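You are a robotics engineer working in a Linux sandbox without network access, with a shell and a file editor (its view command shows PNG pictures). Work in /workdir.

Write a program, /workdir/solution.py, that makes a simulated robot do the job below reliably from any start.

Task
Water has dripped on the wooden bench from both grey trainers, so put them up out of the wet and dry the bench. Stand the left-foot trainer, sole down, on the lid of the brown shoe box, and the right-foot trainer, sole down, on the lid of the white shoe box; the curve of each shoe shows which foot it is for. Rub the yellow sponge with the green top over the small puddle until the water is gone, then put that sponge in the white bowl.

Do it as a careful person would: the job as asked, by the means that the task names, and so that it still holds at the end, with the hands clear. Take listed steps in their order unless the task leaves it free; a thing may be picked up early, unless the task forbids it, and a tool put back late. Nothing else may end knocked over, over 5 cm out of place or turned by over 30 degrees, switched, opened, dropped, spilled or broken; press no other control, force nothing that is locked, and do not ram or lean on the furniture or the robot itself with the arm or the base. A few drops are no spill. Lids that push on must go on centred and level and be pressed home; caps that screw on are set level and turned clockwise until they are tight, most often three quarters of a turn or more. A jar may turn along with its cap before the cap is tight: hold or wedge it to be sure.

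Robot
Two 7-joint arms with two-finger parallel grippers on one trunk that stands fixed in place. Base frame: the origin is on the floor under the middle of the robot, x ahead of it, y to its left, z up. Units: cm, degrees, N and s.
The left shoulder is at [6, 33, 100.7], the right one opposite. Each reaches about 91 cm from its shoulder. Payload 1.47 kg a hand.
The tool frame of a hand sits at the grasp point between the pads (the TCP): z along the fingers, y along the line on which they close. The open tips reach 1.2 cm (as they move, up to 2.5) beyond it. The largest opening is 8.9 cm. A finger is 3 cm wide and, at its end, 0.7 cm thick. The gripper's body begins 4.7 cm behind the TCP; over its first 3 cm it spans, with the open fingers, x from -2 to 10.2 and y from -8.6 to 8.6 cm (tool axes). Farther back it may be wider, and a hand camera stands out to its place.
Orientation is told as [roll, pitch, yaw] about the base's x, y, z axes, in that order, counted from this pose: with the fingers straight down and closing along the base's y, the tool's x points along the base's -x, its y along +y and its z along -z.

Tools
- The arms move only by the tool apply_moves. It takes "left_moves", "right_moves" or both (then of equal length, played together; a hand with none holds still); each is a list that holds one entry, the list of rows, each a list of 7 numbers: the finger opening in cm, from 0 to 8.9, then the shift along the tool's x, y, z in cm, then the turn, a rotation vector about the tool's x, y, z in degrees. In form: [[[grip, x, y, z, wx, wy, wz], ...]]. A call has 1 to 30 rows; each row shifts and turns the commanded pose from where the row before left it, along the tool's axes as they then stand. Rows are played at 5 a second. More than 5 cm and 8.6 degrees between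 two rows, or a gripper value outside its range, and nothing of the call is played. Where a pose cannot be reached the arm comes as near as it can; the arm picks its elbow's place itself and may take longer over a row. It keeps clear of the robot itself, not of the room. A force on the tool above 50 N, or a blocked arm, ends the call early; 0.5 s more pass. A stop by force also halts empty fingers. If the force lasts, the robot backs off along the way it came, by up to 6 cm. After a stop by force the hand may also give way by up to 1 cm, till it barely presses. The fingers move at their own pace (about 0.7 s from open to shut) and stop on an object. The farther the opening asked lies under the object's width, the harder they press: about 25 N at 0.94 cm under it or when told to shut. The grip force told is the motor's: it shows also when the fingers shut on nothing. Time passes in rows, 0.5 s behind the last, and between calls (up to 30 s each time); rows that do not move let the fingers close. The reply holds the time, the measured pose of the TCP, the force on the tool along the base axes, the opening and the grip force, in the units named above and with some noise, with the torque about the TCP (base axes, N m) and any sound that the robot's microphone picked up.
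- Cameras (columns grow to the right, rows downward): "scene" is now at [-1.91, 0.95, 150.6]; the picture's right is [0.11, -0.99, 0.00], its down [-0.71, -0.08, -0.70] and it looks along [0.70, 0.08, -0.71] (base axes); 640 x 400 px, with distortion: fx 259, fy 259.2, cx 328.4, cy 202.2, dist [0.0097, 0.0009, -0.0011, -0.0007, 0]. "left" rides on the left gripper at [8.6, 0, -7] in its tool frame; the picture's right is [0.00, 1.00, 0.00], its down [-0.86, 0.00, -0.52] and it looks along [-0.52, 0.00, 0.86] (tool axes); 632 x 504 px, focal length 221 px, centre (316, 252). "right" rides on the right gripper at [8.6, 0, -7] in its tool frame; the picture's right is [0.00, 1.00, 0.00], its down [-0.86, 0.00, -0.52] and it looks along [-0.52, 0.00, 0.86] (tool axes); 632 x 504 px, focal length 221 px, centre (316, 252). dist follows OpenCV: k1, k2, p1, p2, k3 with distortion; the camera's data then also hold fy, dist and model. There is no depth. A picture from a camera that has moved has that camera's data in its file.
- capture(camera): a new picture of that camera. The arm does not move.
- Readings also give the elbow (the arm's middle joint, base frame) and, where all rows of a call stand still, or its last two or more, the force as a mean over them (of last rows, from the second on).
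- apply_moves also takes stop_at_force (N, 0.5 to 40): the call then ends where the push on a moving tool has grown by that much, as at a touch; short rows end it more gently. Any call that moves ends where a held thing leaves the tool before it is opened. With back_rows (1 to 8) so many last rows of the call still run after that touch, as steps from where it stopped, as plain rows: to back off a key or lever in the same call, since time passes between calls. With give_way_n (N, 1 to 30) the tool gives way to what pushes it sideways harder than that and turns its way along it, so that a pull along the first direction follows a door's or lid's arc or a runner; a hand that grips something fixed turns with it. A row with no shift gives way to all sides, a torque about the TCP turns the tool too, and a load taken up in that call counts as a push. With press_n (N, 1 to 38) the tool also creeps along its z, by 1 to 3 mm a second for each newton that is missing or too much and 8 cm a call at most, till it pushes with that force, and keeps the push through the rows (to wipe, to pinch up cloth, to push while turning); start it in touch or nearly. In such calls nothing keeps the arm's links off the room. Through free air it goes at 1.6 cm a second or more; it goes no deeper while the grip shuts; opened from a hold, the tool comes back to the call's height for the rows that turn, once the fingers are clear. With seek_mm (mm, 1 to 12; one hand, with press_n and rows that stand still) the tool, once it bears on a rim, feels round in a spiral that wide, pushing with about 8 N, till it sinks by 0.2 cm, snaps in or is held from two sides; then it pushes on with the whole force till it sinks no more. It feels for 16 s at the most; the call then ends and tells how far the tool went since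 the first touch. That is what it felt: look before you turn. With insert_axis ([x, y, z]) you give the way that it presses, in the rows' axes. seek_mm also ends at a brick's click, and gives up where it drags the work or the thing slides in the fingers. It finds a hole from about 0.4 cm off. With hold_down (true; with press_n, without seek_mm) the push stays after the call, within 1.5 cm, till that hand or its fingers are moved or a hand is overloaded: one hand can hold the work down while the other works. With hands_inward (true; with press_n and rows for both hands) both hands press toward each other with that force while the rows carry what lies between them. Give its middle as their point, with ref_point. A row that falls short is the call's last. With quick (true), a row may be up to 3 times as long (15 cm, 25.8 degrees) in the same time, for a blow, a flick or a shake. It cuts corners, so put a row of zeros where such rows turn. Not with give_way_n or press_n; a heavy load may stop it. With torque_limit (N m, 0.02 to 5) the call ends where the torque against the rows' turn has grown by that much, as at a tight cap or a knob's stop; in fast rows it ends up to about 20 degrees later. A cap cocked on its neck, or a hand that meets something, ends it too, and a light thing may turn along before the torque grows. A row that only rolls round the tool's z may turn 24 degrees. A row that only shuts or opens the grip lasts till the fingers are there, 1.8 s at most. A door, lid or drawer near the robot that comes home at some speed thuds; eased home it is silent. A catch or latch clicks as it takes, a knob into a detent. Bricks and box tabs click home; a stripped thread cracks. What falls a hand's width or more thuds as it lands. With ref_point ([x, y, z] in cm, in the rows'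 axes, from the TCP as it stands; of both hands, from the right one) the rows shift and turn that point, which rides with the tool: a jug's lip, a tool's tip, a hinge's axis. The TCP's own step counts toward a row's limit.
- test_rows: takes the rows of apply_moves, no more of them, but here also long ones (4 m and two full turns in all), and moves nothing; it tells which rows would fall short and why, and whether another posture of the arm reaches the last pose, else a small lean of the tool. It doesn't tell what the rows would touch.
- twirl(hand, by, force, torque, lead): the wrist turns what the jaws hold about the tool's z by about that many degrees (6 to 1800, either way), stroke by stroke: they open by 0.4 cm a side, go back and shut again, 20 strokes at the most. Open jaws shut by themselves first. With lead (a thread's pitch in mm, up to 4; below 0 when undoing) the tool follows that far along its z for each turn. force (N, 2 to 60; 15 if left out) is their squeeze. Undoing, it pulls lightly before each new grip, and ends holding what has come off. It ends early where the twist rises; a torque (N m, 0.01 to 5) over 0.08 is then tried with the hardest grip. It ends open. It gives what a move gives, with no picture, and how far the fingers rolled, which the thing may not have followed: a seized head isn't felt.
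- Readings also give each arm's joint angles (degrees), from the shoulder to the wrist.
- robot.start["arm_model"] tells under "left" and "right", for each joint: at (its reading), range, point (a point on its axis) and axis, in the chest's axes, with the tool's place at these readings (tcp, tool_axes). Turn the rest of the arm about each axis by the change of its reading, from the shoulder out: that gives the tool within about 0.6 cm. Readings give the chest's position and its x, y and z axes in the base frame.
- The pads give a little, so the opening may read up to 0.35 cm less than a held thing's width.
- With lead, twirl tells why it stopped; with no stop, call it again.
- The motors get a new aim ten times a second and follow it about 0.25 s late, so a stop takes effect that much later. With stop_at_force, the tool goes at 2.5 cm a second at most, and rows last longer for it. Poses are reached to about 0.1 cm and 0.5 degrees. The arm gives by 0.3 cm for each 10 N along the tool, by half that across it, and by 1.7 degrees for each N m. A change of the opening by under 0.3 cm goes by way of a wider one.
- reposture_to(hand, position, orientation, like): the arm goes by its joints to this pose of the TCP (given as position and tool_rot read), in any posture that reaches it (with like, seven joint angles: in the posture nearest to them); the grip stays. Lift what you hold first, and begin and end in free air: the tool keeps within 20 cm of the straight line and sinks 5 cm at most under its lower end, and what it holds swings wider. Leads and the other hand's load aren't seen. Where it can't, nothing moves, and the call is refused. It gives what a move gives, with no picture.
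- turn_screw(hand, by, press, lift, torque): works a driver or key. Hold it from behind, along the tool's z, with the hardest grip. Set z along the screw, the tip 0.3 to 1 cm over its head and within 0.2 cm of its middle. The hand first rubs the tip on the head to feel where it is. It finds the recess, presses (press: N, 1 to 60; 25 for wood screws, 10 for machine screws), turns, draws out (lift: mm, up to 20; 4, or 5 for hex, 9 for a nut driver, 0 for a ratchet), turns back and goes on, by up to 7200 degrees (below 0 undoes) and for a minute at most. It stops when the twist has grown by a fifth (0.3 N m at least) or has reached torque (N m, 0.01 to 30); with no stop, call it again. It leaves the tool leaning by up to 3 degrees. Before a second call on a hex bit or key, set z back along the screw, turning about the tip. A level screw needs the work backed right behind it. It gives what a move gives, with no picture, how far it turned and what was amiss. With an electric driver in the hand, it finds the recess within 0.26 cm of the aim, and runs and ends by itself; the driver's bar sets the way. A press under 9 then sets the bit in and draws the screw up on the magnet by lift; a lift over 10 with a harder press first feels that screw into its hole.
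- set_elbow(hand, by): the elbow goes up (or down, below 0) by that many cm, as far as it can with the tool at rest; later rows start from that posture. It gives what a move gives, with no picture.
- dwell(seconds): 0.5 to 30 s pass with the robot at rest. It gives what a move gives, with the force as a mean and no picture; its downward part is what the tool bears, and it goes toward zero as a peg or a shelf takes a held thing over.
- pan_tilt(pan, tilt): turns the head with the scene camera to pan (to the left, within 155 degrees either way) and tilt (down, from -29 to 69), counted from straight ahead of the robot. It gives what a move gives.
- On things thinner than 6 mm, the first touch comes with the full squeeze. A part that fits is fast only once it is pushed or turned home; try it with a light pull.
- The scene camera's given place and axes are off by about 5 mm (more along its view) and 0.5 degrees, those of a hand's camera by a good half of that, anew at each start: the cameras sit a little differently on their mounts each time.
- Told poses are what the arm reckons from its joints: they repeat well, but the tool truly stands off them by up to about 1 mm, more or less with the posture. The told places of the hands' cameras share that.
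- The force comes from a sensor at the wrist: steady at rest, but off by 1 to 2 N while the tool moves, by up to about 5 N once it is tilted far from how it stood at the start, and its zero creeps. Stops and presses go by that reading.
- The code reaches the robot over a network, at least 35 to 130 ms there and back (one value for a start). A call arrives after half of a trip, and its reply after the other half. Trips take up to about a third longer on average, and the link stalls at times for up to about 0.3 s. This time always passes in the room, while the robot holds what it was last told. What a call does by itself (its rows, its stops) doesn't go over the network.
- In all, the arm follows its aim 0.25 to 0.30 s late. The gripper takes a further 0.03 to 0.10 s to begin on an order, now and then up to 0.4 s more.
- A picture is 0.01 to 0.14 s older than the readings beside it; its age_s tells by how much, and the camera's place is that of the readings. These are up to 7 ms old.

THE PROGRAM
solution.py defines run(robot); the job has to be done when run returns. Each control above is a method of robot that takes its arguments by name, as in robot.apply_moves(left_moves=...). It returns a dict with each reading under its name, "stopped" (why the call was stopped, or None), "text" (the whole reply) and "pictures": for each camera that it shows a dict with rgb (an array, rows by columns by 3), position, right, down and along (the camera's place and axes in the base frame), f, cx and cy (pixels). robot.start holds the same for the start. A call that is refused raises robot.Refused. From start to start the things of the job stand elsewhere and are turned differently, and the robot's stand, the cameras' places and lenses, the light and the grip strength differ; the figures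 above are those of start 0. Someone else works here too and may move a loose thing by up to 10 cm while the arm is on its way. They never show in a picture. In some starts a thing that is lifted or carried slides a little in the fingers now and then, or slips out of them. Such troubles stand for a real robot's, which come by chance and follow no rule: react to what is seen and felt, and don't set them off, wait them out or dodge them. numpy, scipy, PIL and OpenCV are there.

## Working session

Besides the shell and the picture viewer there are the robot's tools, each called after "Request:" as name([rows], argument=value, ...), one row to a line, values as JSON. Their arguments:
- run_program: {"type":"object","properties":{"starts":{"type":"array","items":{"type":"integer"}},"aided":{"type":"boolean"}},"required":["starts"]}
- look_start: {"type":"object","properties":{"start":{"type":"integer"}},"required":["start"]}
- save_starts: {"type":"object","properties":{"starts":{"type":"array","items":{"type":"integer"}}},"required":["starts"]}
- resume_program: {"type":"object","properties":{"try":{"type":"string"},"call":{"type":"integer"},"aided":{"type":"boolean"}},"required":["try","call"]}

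Start 0 reads:
time_s: 0.0
left_position: [35.79, 15.96, 112.93]
left_tool_rot: [0.0, 0.0, 0.0]
left_ft_force: [0.0, 0.0, 0.0]
left_moment: [0.0, 0.0, 0.0]
left_opening: 8.89
left_finger_force: 0.0
left_joint angles: [59.4, -27.1, -21.3, 113.9, -9.5, 91.6, -140.0]
left_elbow: [3.1, 41.71, 128.97]
right_position: [36.81, -13.43, 120.0]
right_tool_rot: [0.0, 0.0, 0.0]
right_ft_force: [0.0, 0.0, 0.0]
right_moment: [0.0, 0.0, 0.0]
right_opening: 8.89
right_finger_force: 0.0
right_joint angles: [62.8, -18.0, -22.7, 94.7, -7.0, 102.0, -140.3]
right_elbow: [5.79, -37.89, 130.11]
chest position: [0.01, 0.01, 100.69]
chest axes: [[1.0, -0.0002, 0.0], [0.0002, 1.0, 0.0], [0.0, 0.0, 1.0]]
head pan, tilt: [6.6, 45.4]
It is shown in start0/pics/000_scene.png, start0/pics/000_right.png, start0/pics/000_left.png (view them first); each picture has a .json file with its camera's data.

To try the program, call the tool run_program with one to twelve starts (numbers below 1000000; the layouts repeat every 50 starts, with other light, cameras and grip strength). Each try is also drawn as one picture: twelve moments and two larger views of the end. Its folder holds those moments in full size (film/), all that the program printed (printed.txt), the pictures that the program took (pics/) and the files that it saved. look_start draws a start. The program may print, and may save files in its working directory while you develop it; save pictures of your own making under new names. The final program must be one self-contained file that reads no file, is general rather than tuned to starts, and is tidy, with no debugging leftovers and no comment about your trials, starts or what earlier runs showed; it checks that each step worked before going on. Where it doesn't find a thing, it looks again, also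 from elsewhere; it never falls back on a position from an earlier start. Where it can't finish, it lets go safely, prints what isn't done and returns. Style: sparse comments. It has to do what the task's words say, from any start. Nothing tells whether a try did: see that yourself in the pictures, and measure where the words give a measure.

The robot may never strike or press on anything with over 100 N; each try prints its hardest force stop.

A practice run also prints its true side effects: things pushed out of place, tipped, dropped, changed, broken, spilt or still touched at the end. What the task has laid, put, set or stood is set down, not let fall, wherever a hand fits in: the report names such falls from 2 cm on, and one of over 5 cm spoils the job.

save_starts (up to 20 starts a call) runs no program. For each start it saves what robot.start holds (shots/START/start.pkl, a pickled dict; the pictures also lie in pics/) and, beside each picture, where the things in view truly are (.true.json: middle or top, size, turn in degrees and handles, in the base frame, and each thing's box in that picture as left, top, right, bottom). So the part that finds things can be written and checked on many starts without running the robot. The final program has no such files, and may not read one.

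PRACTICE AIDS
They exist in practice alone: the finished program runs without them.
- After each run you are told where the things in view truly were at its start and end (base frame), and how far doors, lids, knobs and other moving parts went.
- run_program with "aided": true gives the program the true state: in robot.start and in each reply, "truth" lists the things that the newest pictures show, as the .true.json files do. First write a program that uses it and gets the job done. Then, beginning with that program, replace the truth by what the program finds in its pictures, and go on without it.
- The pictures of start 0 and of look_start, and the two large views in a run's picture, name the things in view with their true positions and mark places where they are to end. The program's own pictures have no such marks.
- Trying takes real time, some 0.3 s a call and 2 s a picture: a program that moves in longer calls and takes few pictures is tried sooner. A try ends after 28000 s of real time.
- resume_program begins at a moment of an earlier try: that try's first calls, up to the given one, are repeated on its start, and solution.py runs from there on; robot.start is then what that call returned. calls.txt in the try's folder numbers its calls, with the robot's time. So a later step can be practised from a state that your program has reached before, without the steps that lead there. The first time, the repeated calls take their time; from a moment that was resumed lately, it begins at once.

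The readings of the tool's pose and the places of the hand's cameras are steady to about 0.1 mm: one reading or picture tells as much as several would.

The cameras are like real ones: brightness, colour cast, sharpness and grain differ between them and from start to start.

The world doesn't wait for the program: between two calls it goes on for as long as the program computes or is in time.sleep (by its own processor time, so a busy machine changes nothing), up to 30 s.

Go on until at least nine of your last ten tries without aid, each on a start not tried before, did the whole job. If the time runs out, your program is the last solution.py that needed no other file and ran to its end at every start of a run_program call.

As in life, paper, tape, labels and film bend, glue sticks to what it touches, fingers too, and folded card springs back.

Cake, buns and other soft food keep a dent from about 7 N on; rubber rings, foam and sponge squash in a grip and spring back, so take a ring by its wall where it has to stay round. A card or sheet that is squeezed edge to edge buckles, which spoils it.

```bash
cd /workdir; ls -laR . | head -50; cat start0/pics/*.json; nproc; free -g; python3 -c "import cv2, scipy, numpy; print(cv2.__version__, scipy.__version__, numpy.__version__)"; pip list 2>/dev/null
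```

```text
.:
total 16
drwxr-xr-x  4 agent agent 4096 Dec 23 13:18 .
drwxr-xr-x 22 root  root  4096 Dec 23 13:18 ..
drwxr-xr-x  2 agent agent 4096 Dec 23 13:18 pics
drwxr-xr-x  3 agent agent 4096 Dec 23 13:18 start0

./pics:
total 8
drwxr-xr-x 2 agent agent 4096 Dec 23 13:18 .
drwxr-xr-x 4 agent agent 4096 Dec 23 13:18 ..

./start0:
total 12
drwxr-xr-x 3 agent agent 4096 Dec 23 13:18 .
drwxr-xr-x 4 agent agent 4096 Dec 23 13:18 ..
drwxr-xr-x 2 agent agent 4096 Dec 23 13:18 pics

./start0/pics:
total 1148
drwxr-xr-x 2 agent agent   4096 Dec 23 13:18 .
drwxr-xr-x 3 agent agent   4096 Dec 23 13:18 ..
-rw-r--r-- 1 agent agent    193 Jan  1  1970 000_left.json
-rw-r--r-- 1 agent agent 353906 Jan  1  1970 000_left.png
-rw-r--r-- 1 agent agent    196 Jan  1  1970 000_right.json
-rw-r--r-- 1 agent agent 436755 Jan  1  1970 000_right.png
-rw-r--r-- 1 agent agent    269 Jan  1  1970 000_scene.json
-rw-r--r-- 1 agent agent 357330 Jan  1  1970 000_scene.png
{"position": [27.17, 16.01, 119.86], "right": [-0.002, 1.0, -0.0007], "down": [0.8559, 0.0021, 0.5172], "along": [0.5172, 0.0005, -0.8559], "f": 220.9, "cx": 316.0, "cy": 252.0, "age_s": 0.036}{"position": [28.13, -13.37, 127.02], "right": [-0.0006, 1.0, -0.0008], "down": [0.8558, 0.0009, 0.5173], "along": [0.5173, -0.0003, -0.8558], "f": 220.9, "cx": 316.0, "cy": 252.0, "age_s": 0.031}{"position": [-1.91, 0.95, 150.6], "right": [0.114, -0.9935, 0.0], "down": [-0.7074, -0.0812, -0.7021], "along": [0.6975, 0.08, -0.7121], "f": 259.0, "cx": 328.4, "cy": 202.2, "fy": 259.2, "dist": [0.0097, 0.0009, -0.0011, -0.0007, 0], "model": "radial", "age_s": 0.04}2
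               total        used        free      shared  buff/cache   available
Mem:               3           0           3           0           0           3
Swap:              0           0           0
4.12.0 1.16.1 2.3.5
```

View /workdir/start0/pics/000_scene.png

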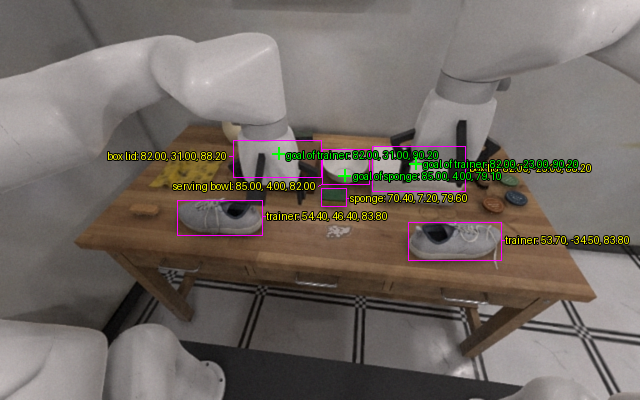

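View /workdir/start0/pics/000_right.png

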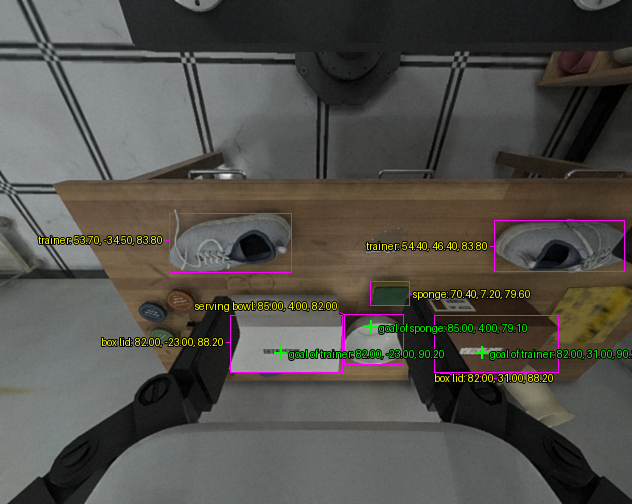

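View /workdir/start0/pics/000_left.png

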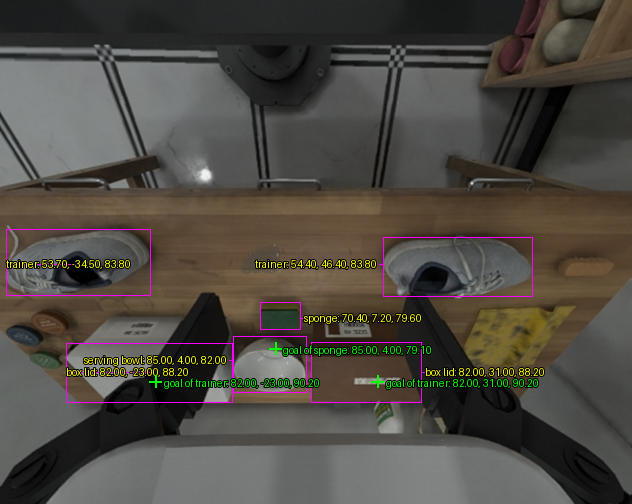

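Request:
save_starts(starts=[0,1,2,3,4,5,6,7,8,9,10,11,12,13,14,15,16,17,18,19])

```text
shots/0: start.pkl, pics/000_scene.true.json, pics/000_right.true.json, pics/000_left.true.json
shots/1: start.pkl, pics/000_scene.true.json, pics/000_right.true.json, pics/000_left.true.json
shots/2: start.pkl, pics/000_scene.true.json, pics/000_right.true.json, pics/000_left.true.json
shots/3: start.pkl, pics/000_scene.true.json, pics/000_right.true.json, pics/000_left.true.json
shots/4: start.pkl, pics/000_scene.true.json, pics/000_right.true.json, pics/000_left.true.json
shots/5: start.pkl, pics/000_scene.true.json, pics/000_right.true.json, pics/000_left.true.json
shots/6: start.pkl, pics/000_scene.true.json, pics/000_right.true.json, pics/000_left.true.json
shots/7: start.pkl, pics/000_scene.true.json, pics/000_right.true.json, pics/000_left.true.json
shots/8: start.pkl, pics/000_scene.true.json, pics/000_right.true.json, pics/000_left.true.json
shots/9: start.pkl, pics/000_scene.true.json, pics/000_right.true.json, pics/000_left.true.json
shots/10: start.pkl, pics/000_scene.true.json, pics/000_right.true.json, pics/000_left.true.json
shots/11: start.pkl, pics/000_scene.true.json, pics/000_right.true.json, pics/000_left.true.json
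shots/12: start.pkl, pics/000_scene.true.json, pics/000_right.true.json, pics/000_left.true.json
shots/13: start.pkl, pics/000_scene.true.json, pics/000_right.true.json, pics/000_left.true.json
shots/14: start.pkl, pics/000_scene.true.json, pics/000_right.true.json, pics/000_left.true.json
shots/15: start.pkl, pics/000_scene.true.json, pics/000_right.true.json, pics/000_left.true.json
shots/16: start.pkl, pics/000_scene.true.json, pics/000_right.true.json, pics/000_left.true.json
shots/17: start.pkl, pics/000_scene.true.json, pics/000_right.true.json, pics/000_left.true.json
shots/18: start.pkl, pics/000_scene.true.json, pics/000_right.true.json, pics/000_left.true.json
shots/19: start.pkl, pics/000_scene.true.json, pics/000_right.true.json, pics/000_left.true.json
```

```bash
cd /workdir; ls -R shots/0; cat shots/0/pics/*.true.json; echo; python3 -c "
import pickle
s=pickle.load(open('shots/0/start.pkl','rb'))
for k,v in s.items():
    if k=='pictures':
        for c,p in v.items(): print(c,{a:(b if a!='rgb' else b.shape) for a,b in p.items()})
    else: print(k,repr(v))
"
```

```text
shots/0:
pics
start.pkl

shots/0/pics:
000_left.json
000_left.png
000_left.true.json
000_right.json
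000_right.png
000_right.true.json
000_scene.json
000_scene.png
000_scene.true.json
{"time_s": 0.0, "things": [{"name": "trainer", "centre": [54.4, 46.4, 83.8], "size": [11.9, 30.9, 11.6], "yaw": -3.0, "tilt": 0, "foot_top_z": [78.0, 89.6], "box": [383, 237, 532, 296]}, {"name": "box lid", "centre": [82.0, 31.0, 88.2], "size": [31.9, 19.9, 3.6], "yaw": -90.0, "tilt": 0, "foot_top_z": [86.4, 90.0], "box": [311, 342, 421, 402]}, {"name": "trainer", "centre": [53.7, -34.5, 83.8], "size": [11.9, 30.9, 11.6], "yaw": -166.0, "tilt": 0, "foot_top_z": [78.0, 89.6], "box": [6, 229, 150, 295]}, {"name": "box lid", "centre": [82.0, -23.0, 88.2], "size": [31.9, 19.9, 3.6], "yaw": -90.0, "tilt": 0, "foot_top_z": [86.4, 90.0], "box": [66, 343, 232, 402]}, {"name": "sponge", "centre": [70.4, 7.2, 79.6], "corners": [[73.4, 2.7, 78.3], [73.4, 11.7, 79.7], [67.4, 11.6, 78.3], [67.4, 2.7, 78.3]], "top_z": 81.2, "box": [260, 302, 300, 329]}, {"name": "serving bowl", "centre": [85.0, 4.0, 82.0], "size": [19.0, 18.7, 8.0], "yaw": -90.0, "tilt": 0, "foot_top_z": [78.0, 86.0], "box": [233, 336, 306, 392]}]}{"time_s": 0.0, "things": [{"name": "trainer", "centre": [54.4, 46.4, 83.8], "size": [11.9, 30.9, 11.6], "yaw": -3.0, "tilt": 0, "foot_top_z": [78.0, 89.6], "box": [494, 220, 624, 271]}, {"name": "box lid", "centre": [82.0, 31.0, 88.2], "size": [31.9, 19.9, 3.6], "yaw": -90.0, "tilt": 0, "foot_top_z": [86.4, 90.0], "box": [434, 315, 558, 372]}, {"name": "trainer", "centre": [53.7, -34.5, 83.8], "size": [11.9, 30.9, 11.6], "yaw": -166.0, "tilt": 0, "foot_top_z": [78.0, 89.6], "box": [169, 213, 291, 272]}, {"name": "box lid", "centre": [82.0, -23.0, 88.2], "size": [31.9, 19.9, 3.6], "yaw": -90.0, "tilt": 0, "foot_top_z": [86.4, 90.0], "box": [230, 315, 342, 372]}, {"name": "sponge", "centre": [70.4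, 7.2, 79.6], "corners": [[73.4, 2.7, 78.3], [73.4, 11.7, 79.7], [67.4, 11.6, 78.3], [67.4, 2.7, 78.3]], "top_z": 81.2, "box": [370, 281, 409, 305]}, {"name": "serving bowl", "centre": [85.0, 4.0, 82.0], "size": [19.0, 18.7, 8.0], "yaw": -90.0, "tilt": 0, "foot_top_z": [78.0, 86.0], "box": [344, 314, 403, 364]}]}{"time_s": 0.0, "things": [{"name": "trainer", "centre": [54.4, 46.4, 83.8], "size": [11.9, 30.9, 11.6], "yaw": -3.0, "tilt": 0, "foot_top_z": [78.0, 89.6], "box": [177, 200, 262, 235]}, {"name": "box lid", "centre": [82.0, 31.0, 88.2], "size": [31.9, 19.9, 3.6], "yaw": -90.0, "tilt": 0, "foot_top_z": [86.4, 90.0], "box": [233, 140, 321, 177]}, {"name": "trainer", "centre": [53.7, -34.5, 83.8], "size": [11.9, 30.9, 11.6], "yaw": -166.0, "tilt": 0, "foot_top_z": [78.0, 89.6], "box": [408, 222, 501, 260]}, {"name": "box lid", "centre": [82.0, -23.0, 88.2], "size": [31.9, 19.9, 3.6], "yaw": -90.0, "tilt": 0, "foot_top_z": [86.4, 90.0], "box": [372, 146, 465, 191]}, {"name": "sponge", "centre": [70.4, 7.2, 79.6], "corners": [[73.4, 2.7, 78.3], [73.4, 11.7, 79.7], [67.4, 11.6, 78.3], [67.4, 2.7, 78.3]], "top_z": 81.2, "box": [321, 188, 346, 206]}, {"name": "serving bowl", "centre": [85.0, 4.0, 82.0], "size": [19.0, 18.7, 8.0], "yaw": -90.0, "tilt": 0, "foot_top_z": [78.0, 86.0], "box": [322, 149, 369, 184]}]}
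stopped None
text 'time_s: 0.0\nleft_position: [35.79, 15.96, 112.93]\nleft_tool_rot: [0.0, 0.0, 0.0]\nleft_ft_force: [0.0, 0.0, 0.0]\nleft_moment: [0.0, 0.0, 0.0]\nleft_opening: 8.89\nleft_finger_force: 0.0\nleft_joint angles: [59.4, -27.1, -21.3, 113.9, -9.5, 91.6, -140.0]\nleft_elbow: [3.1, 41.71, 128.97]\nright_position: [36.81, -13.43, 120.0]\nright_tool_rot: [0.0, 0.0, 0.0]\nright_ft_force: [0.0, 0.0, 0.0]\nright_moment: [0.0, 0.0, 0.0]\nright_opening: 8.89\nright_finger_force: 0.0\nright_joint angles: [62.8, -18.0, -22.7, 94.7, -7.0, 102.0, -140.3]\nright_elbow: [5.79, -37.89, 130.11]\nchest position: [0.01, 0.01, 100.69]\nchest axes: [[1.0, -0.0002, 0.0], [0.0002, 1.0, 0.0], [0.0, 0.0, 1.0]]\nhead pan, tilt: [6.6, 45.4]'
time_s 0.0
left_position [35.79, 15.96, 112.93]
left_tool_rot [0.0, 0.0, 0.0]
left_ft_force [0.0, 0.0, 0.0]
left_moment [0.0, 0.0, 0.0]
left_opening 8.89
left_finger_force 0.0
left_joint angles [59.4, -27.1, -21.3, 113.9, -9.5, 91.6, -140.0]
left_elbow [3.1, 41.71, 128.97]
right_position [36.81, -13.43, 120.0]
right_tool_rot [0.0, 0.0, 0.0]
right_ft_force [0.0, 0.0, 0.0]
right_moment [0.0, 0.0, 0.0]
right_opening 8.89
right_finger_force 0.0
right_joint angles [62.8, -18.0, -22.7, 94.7, -7.0, 102.0, -140.3]
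right_elbow [5.79, -37.89, 130.11]
chest position [0.01, 0.01, 100.69]
chest axes [[1.0, -0.0002, 0.0], [0.0002, 1.0, 0.0], [0.0, 0.0, 1.0]]
head pan, tilt [6.6, 45.4]
scene {'position': array([ -1.91,   0.95, 150.6 ]), 'right': array([ 0.114 , -0.9935,  0.    ]), 'down': array([-0.7074, -0.0812, -0.7021]), 'along': array([ 0.6975,  0.08  , -0.7121]), 'f': 259.0, 'cx': 328.4, 'cy': 202.2, 'fy': 259.2, 'dist': array([ 0.0097,  0.0009, -0.0011, -0.0007,  0.    ]), 'model': 'radial', 'age_s': 0.04, 'rgb': (400, 640, 3)}
right {'position': array([ 28.13, -13.37, 127.02]), 'right': array([-6.e-04,  1.e+00, -8.e-04]), 'down': array([0.8558, 0.0009, 0.5173]), 'along': array([ 5.173e-01, -3.000e-04, -8.558e-01]), 'f': 220.9, 'cx': 316.0, 'cy': 252.0, 'age_s': 0.031, 'rgb': (504, 632, 3)}
left {'position': array([ 27.17,  16.01, 119.86]), 'right': array([-2.e-03,  1.e+00, -7.e-04]), 'down': array([0.8559, 0.0021, 0.5172]), 'along': array([ 5.172e-01,  5.000e-04, -8.559e-01]), 'f': 220.9, 'cx': 316.0, 'cy': 252.0, 'age_s': 0.036, 'rgb': (504, 632, 3)}
arm_model {'left': {'at': [59.39, -27.1, -21.32, 113.87, -9.53, 91.6, -139.99], 'range': [[-175.0, 175.0], [-116.0, 118.0], [-175.0, 175.0], [-3.0, 181.0], [-175.0, 175.0], [-95.0, 178.0], [-175.0, 175.0]], 'point': [[6.0, 33.0, 0.0], [6.0, 33.0, 0.0], [-0.8, 44.49, 26.08], [3.06, 41.71, 28.31], [29.97, 20.85, 36.91], [29.97, 20.85, 36.91], [35.79, 15.96, 27.21]], 'axis': [[0.0, 0.0, -1.0], [0.8606, 0.5092, 0.0], [0.232, -0.3921, -0.8902], [0.6369, 0.7529, -0.1656], [-0.7662, 0.642, -0.0279], [0.6423, 0.7665, -0.0002], [0.0001, 0.0002, 1.0]], 'slides': [False, False, False, False, False, False, False], 'tcp': [35.79, 15.96, 12.23], 'tool_axes': [[-1.0, -0.0009, 0.0001], [-0.0009, 1.0, -0.0002], [-0.0001, -0.0002, -1.0]]}, 'right': {'at':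 [62.81, -18.03, -22.71, 94.68, -7.02, 101.97, -140.33], 'range': [[-175.0, 175.0], [-116.0, 118.0], [-175.0, 175.0], [-3.0, 181.0], [-175.0, 175.0], [-95.0, 178.0], [-175.0, 175.0]], 'point': [[6.0, -33.0, 0.0], [6.0, -33.0, 0.0], [1.85, -41.07, 27.86], [5.76, -37.9, 29.36], [30.94, -18.27, 43.98], [30.94, -18.27, 43.98], [36.79, -13.42, 34.28]], 'axis': [[0.0, 0.0, 1.0], [-0.8895, 0.457, 0.0], [-0.1415, -0.2754, 0.9509], [-0.6527, 0.7481, 0.1195], [0.7533, 0.6242, 0.2071], [-0.638, 0.7701, -0.0001], [-0.0001, -0.0003, -1.0]], 'slides': [False, False, False, False, False, False, False], 'tcp': [36.79, -13.42, 19.3], 'tool_axes': [[-1.0, 0.0006, 0.0002], [0.0006, 1.0, -0.0003], [-0.0001, -0.0003, -1.0]]}}
```

```bash
cd /workdir; mkdir -p v; python3 -c "
import cv2,numpy as np
for j in range(0,20,6):
    ims=[]
    for i in range(j,j+6):
        im=cv2.imread(f'shots/{i%20}/pics/000_scene.png'); cv2.putText(im,str(i),(5,25),0,0.8,(0,255,0),2); ims.append(im)
    cv2.imwrite(f'v/sc{j}.png',np.vstack([np.hstack(ims[k:k+2]) for k in (0,2,4)]))
"
```

```text
(no output)
```

View /workdir/v/sc0.png

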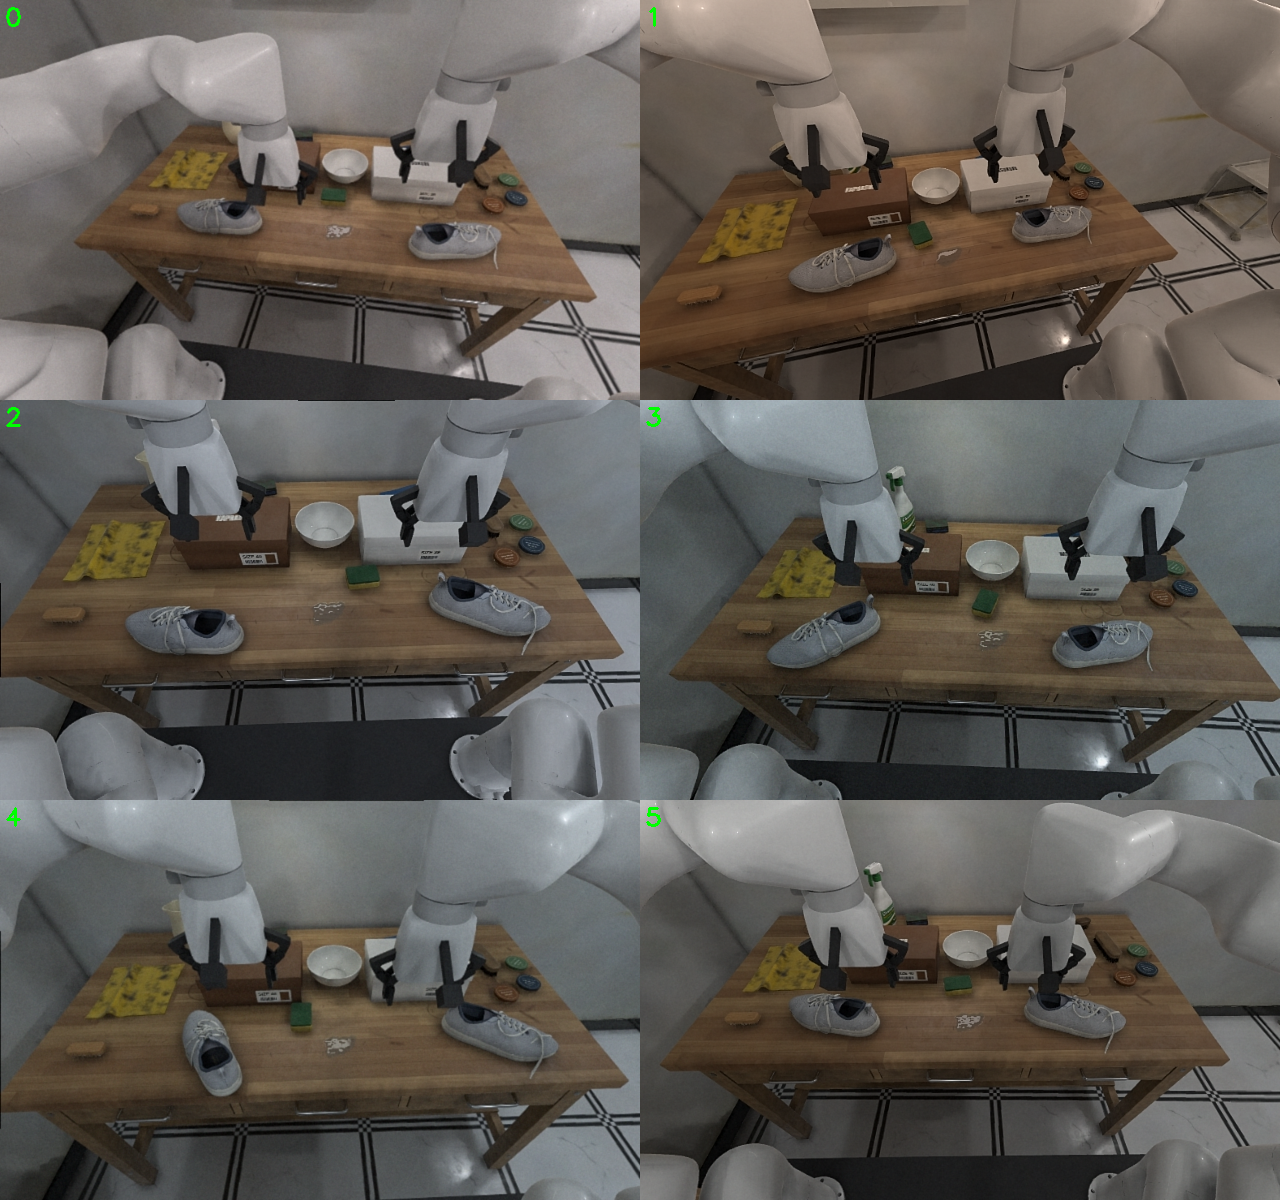

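View /workdir/v/sc6.png

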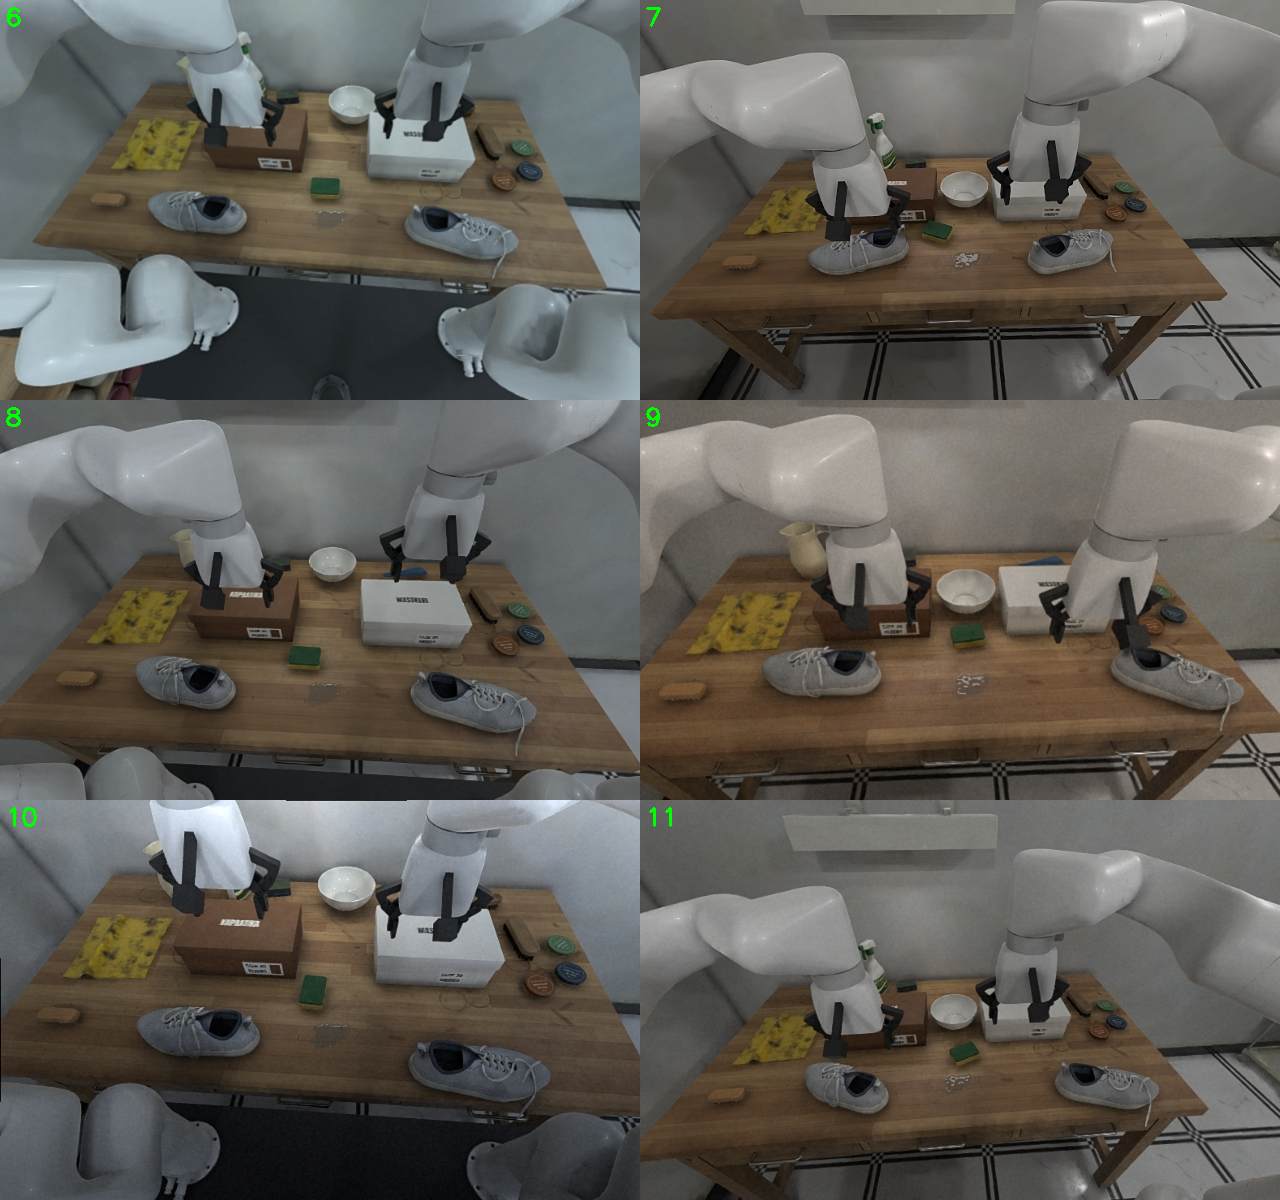

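View /workdir/v/sc12.png

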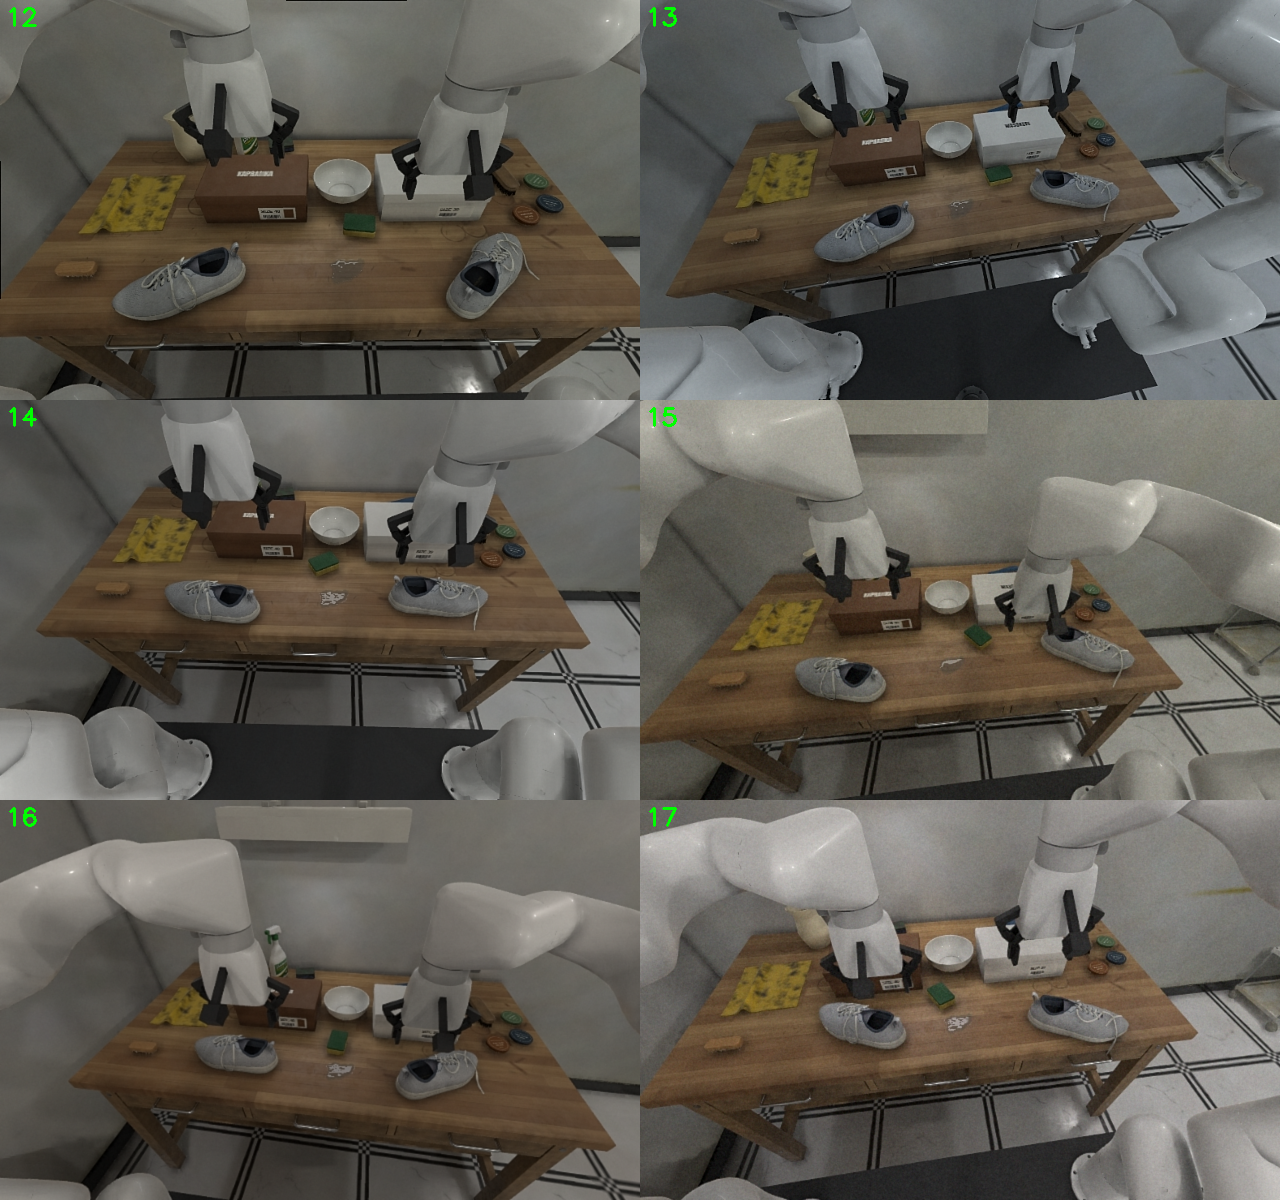

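```bash
cd /workdir; python3 -c "
import json,pickle,glob
for i in range(20):
    s=pickle.load(open(f'shots/{i}/start.pkl','rb'))
    print(i,s['left_position'],s['right_position'],s['left_tool_rot'],s['chest position'],s['head pan, tilt'], s['pictures']['scene']['position'])
    seen=set()
    for f in glob.glob(f'shots/{i}/pics/*.true.json'):
        for t in json.load(open(f))['things']:
            t.pop('box')
            k=' '.join(str(v) for v in t.values())
            seen.add(k)
    for k in sorted(seen): print('    ',k)
"
```

```text
0 [35.79, 15.96, 112.93] [36.81, -13.43, 120.0] [0.0, 0.0, 0.0] [0.01, 0.01, 100.69] [6.6, 45.4] [ -1.91   0.95 150.6 ]
     box lid [82.0, -23.0, 88.2] [31.9, 19.9, 3.6] -90.0 0 [86.4, 90.0]
     box lid [82.0, 31.0, 88.2] [31.9, 19.9, 3.6] -90.0 0 [86.4, 90.0]
     serving bowl [85.0, 4.0, 82.0] [19.0, 18.7, 8.0] -90.0 0 [78.0, 86.0]
     sponge [70.4, 7.2, 79.6] [[73.4, 2.7, 78.3], [73.4, 11.7, 79.7], [67.4, 11.6, 78.3], [67.4, 2.7, 78.3]] 81.2
     trainer [53.7, -34.5, 83.8] [11.9, 30.9, 11.6] -166.0 0 [78.0, 89.6]
     trainer [54.4, 46.4, 83.8] [11.9, 30.9, 11.6] -3.0 0 [78.0, 89.6]
1 [37.42, 11.63, 122.03] [34.28, -18.96, 122.59] [0.0, 0.0, 0.0] [0.0, 0.01, 100.7] [-12.1, 43.0] [ -1.85  -1.8  150.95]
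     box lid [77.0, -33.0, 88.2] [31.9, 19.9, 3.6] -90.0 0 [86.4, 90.0]
     box lid [77.0, 21.0, 88.2] [31.9, 19.9, 3.6] -90.0 0 [86.4, 90.0]
     serving bowl [80.0, -6.0, 82.0] [19.0, 18.7, 8.0] -90.0 0 [78.0, 86.0]
     shoelace [50.9, 27.7, 84.9] [[56.3, 29.0, 83.0], [51.1, 34.1, 84.4], [45.0, 26.4, 79.6], [46.2, 22.7, 83.0]] 87.6
     sponge [59.7, 2.6, 79.6] [[64.8, 0.8, 78.3], [63.3, 6.6, 79.7], [54.6, 4.4, 80.9], [56.1, -1.4, 78.3]] 81.2
     trainer [51.0, 26.0, 83.8] [11.9, 30.9, 11.6] 6.0 0 [78.0, 89.6]
     trainer [54.2, -44.8, 83.8] [11.9, 30.9, 11.6] -176.0 0 [78.0, 89.6]
2 [35.47, 16.57, 116.7] [34.41, -18.66, 115.45] [0.0, 0.0, 0.0] [0.01, -0.01, 100.71] [-1.8, 54.3] [ -2.71  -0.23 149.36]Traceback (most recent call last):
  File "<string>", line 9, in <module>
    t.pop('box')
    ~~~~~^^^^^^^
KeyError: 'box'
```

```bash
cd /workdir; cat > lst.py <<'E'
import json,pickle,glob,sys
for i in map(int,sys.argv[1:]):
    s=pickle.load(open(f'shots/{i}/start.pkl','rb'))
    seen={}
    for f in glob.glob(f'shots/{i}/pics/*.true.json'):
        for t in json.load(open(f))['things']:
            t.pop('box',None)
            n=t['name']
            if n=='shoelace': continue
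            k=f"{n[:7]} {t.get('centre')} {t.get('yaw','')}"
            seen[k]=t
    print(i,round(s['pictures']['scene']['f']),round(s['pictures']['left']['f']),' | '.join(sorted(seen)).replace(', ',','))
E
python3 lst.py $(seq 0 19); grep -ho '"size": [^]]*]' shots/*/pics/*.true.json | sort | uniq -c;  grep -ho '"model": [^,]*' shots/*/pics/*.json | sort | uniq -c
```

```text
0 259 221 box lid [82.0,-23.0,88.2] -90.0 | box lid [82.0,31.0,88.2] -90.0 | serving [85.0,4.0,82.0] -90.0 | sponge [70.4,7.2,79.6]  | trainer [53.7,-34.5,83.8] -166.0 | trainer [54.4,46.4,83.8] -3.0
1 261 221 box lid [77.0,-33.0,88.2] -90.0 | box lid [77.0,21.0,88.2] -90.0 | serving [80.0,-6.0,82.0] -90.0 | sponge [59.7,2.6,79.6]  | trainer [51.0,26.0,83.8] 6.0 | trainer [54.2,-44.8,83.8] -176.0
2 305 221 box lid [72.0,-28.0,88.2] -90.0 | box lid [72.0,26.0,88.2] -90.0 | serving [75.0,-1.0,82.0] -90.0 | sponge [56.4,-11.8,79.6]  | trainer [38.8,36.4,83.8] -9.0 | trainer [43.1,-44.6,83.8] 161.0
3 291 221 box lid [77.0,-33.0,88.2] -90.0 | box lid [77.0,21.0,88.2] -90.0 | serving [80.0,-6.0,82.0] -90.0 | sponge [63.1,-3.7,79.6]  | trainer [47.0,42.1,83.8] 34.0 | trainer [48.1,-37.8,83.8] -164.0
4 314 221 box lid [82.0,-33.0,88.2] -90.0 | box lid [82.0,21.0,88.2] -90.0 | serving [85.0,-6.0,82.0] -90.0 | sponge [65.4,5.3,79.6]  | trainer [53.2,30.5,83.8] -60.0 | trainer [55.1,-51.7,83.8] 154.0
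5 285 221 box lid [82.0,-28.0,88.2] -90.0 | box lid [82.0,26.0,88.2] -90.0 | serving [85.0,-1.0,82.0] -90.0 | sponge [69.9,2.8,79.6]  | trainer [54.7,-34.1,83.8] 166.0 | trainer [56.0,42.1,83.8] -16.0
6 253 221 box lid [62.0,-23.0,88.2] -90.0 | box lid [62.0,31.0,88.2] -90.0 | serving [83.3,-1.2,82.0] -97.0 | shoe bo [62.0,-23.0,83.8] -90.0 | shoe bo [62.0,31.0,83.8] -90.0 | sponge [45.5,6.4,79.6]  | trainer [31.8,-34.2,83.8] 171.0 | trainer [32.6,45.0,83.8] -6.0
7 274 221 box lid [82.0,-28.0,88.2] -90.0 | box lid [82.0,26.0,88.2] -90.0 | serving [85.0,-1.0,82.0] -90.0 | sponge [66.3,9.1,79.6]  | trainer [55.6,-35.3,83.8] -163.0 | trainer [57.0,33.5,83.8] 10.0
8 274 221 box lid [62.0,-23.0,88.2] -90.0 | box lid [62.0,31.0,88.2] -90.0 | serving [87.8,3.6,82.0] 88.0 | sponge [45.4,10.4,79.6]  | trainer [32.9,-35.6,83.8] 171.0 | trainer [35.3,43.8,83.8] -13.0
9 330 221 box lid [77.0,-33.0,88.2] -90.0 | box lid [77.0,21.0,88.2] -90.0 | serving [81.9,-6.1,82.0] -3.0 | sponge [66.2,-5.7,79.6]  | trainer [47.4,-58.7,83.8] 159.0 | trainer [53.9,33.0,83.8] -8.0
10 309 221 box lid [62.0,-23.0,88.2] -90.0 | box lid [62.0,31.0,88.2] -90.0 | serving [87.3,2.1,82.0] 87.0 | shoe bo [62.0,-23.0,83.8] -90.0 | sponge [47.0,9.6,79.6]  | trainer [26.4,-30.4,83.8] 177.0 | trainer [32.3,37.1,83.8] -3.0
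11 257 221 box lid [77.0,-28.0,88.2] -90.0 | box lid [77.0,26.0,88.2] -90.0 | serving [80.0,-1.0,82.0] -90.0 | sponge [61.2,-3.9,79.6]  | trainer [43.3,-47.7,83.8] 170.0 | trainer [50.1,35.0,83.8] -26.0
12 308 221 box lid [72.0,-33.0,88.2] -90.0 | box lid [72.0,21.0,88.2] -90.0 | serving [75.0,-6.0,82.0] -90.0 | sponge [59.6,-10.6,79.6]  | trainer [39.5,35.5,83.8] 22.0 | trainer [42.1,-42.6,83.8] -137.0
13 241 221 box lid [72.0,-33.0,88.2] -90.0 | box lid [72.0,21.0,88.2] -90.0 | serving [75.0,-6.0,82.0] -90.0 | sponge [56.4,-22.4,79.6]  | trainer [38.3,25.5,83.8] 15.0 | trainer [43.8,-47.2,83.8] 164.0
14 279 221 box lid [82.0,-28.0,88.2] -90.0 | box lid [82.0,26.0,88.2] -90.0 | serving [85.0,-1.0,82.0] -90.0 | sponge [69.1,2.6,79.6]  | trainer [50.4,36.9,83.8] -12.0 | trainer [53.9,-34.2,83.8] 180.0
15 246 221 box lid [77.0,-28.0,88.2] -90.0 | box lid [77.0,26.0,88.2] -90.0 | serving [80.0,-1.0,82.0] -90.0 | sponge [60.3,-11.5,79.6]  | trainer [46.5,35.1,83.8] -20.0 | trainer [49.6,-49.0,83.8] 152.0
16 265 221 box lid [82.0,-23.0,88.2] -90.0 | box lid [82.0,31.0,88.2] -90.0 | serving [85.0,4.0,82.0] -90.0 | sponge [66.5,5.8,79.6]  | trainer [55.8,40.8,83.8] -6.0 | trainer [56.1,-28.3,83.8] -151.0
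17 276 221 box lid [82.0,-33.0,88.2] -90.0 | box lid [82.0,21.0,88.2] -90.0 | serving [85.0,-6.0,82.0] -90.0 | sponge [66.7,-1.0,79.6]  | trainer [48.5,-43.5,83.8] 159.0 | trainer [56.6,25.2,83.8] -28.0
18 323 221 box lid [77.0,-28.0,88.2] -90.0 | box lid [77.0,26.0,88.2] -90.0 | serving [80.0,-1.0,82.0] -90.0 | sponge [61.2,-13.4,79.6]  | trainer [46.9,-50.2,83.8] -176.0 | trainer [48.9,32.1,83.8] 0.0
19 292 221 box lid [67.0,-28.0,88.2] -90.0 | box lid [67.0,26.0,88.2] -90.0 | serving [89.8,-3.5,82.0] -7.0 | sponge [68.8,-1.3,79.6]  | trainer [38.1,35.4,83.8] 12.0 | trainer [40.0,-33.4,83.8] -168.0
    120 "size": [11.9, 30.9, 11.6]
     60 "size": [19.0, 18.7, 8.0]
      9 "size": [31.1, 19.1, 11.6]
    120 "size": [31.9, 19.9, 3.6]
     20 "model": "radial"
```

Request:
look_start(start=10)

```text
time_s: 0.0
left_position: [34.12, 19.12, 118.75]
left_tool_rot: [-0.1, 0.1, 0.1]
left_ft_force: [0.0, 0.0, 0.0]
left_moment: [0.0, 0.0, 0.0]
left_opening: 8.88
left_finger_force: 0.1
left_joint angles: [67.8, -31.2, -25.8, 105.0, -13.3, 103.3, -137.6]
left_elbow: [3.91, 44.19, 128.21]
right_position: [37.48, -11.31, 112.71]
right_tool_rot: [0.0, -0.1, 0.0]
right_ft_force: [0.0, 0.0, 0.0]
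right_moment: [0.0, 0.0, 0.0]
right_opening: 8.88
right_finger_force: 0.0
right_joint angles: [53.5, -18.2, -15.1, 108.3, -4.7, 89.2, -140.9]
right_elbow: [4.51, -37.29, 130.08]
chest position: [-0.01, -0.0, 100.69]
chest axes: [[1.0, 0.0, 0.0], [0.0, 1.0, 0.0], [0.0, 0.0, 1.0]]
head pan, tilt: [4.2, 55.8]
pictures: runs/002_start10/pics/000_scene.png, runs/002_start10/pics/000_right.png, runs/002_start10/pics/000_left.png
```

View /workdir/runs/002_start10/pics/000_left.png

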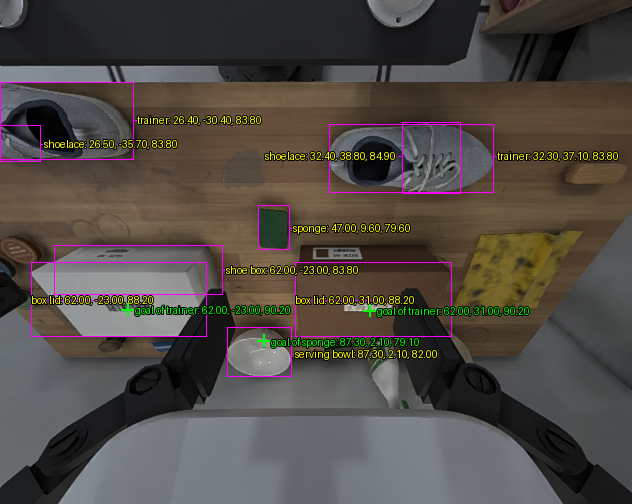

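```bash
cd /workdir; python3 -c "
import cv2,numpy as np
ims=[cv2.imread(f'shots/{i}/pics/000_scene.png') for i in (18,19)]
b=[cv2.resize(cv2.imread(f'shots/{i}/pics/000_{c}.png'),(640,510)) for i,c in ((19,'left'),(19,'right'))]
cv2.imwrite('v/a.png',np.vstack([np.hstack(ims),np.hstack(b)]))
"
```

```text
(no output)
```

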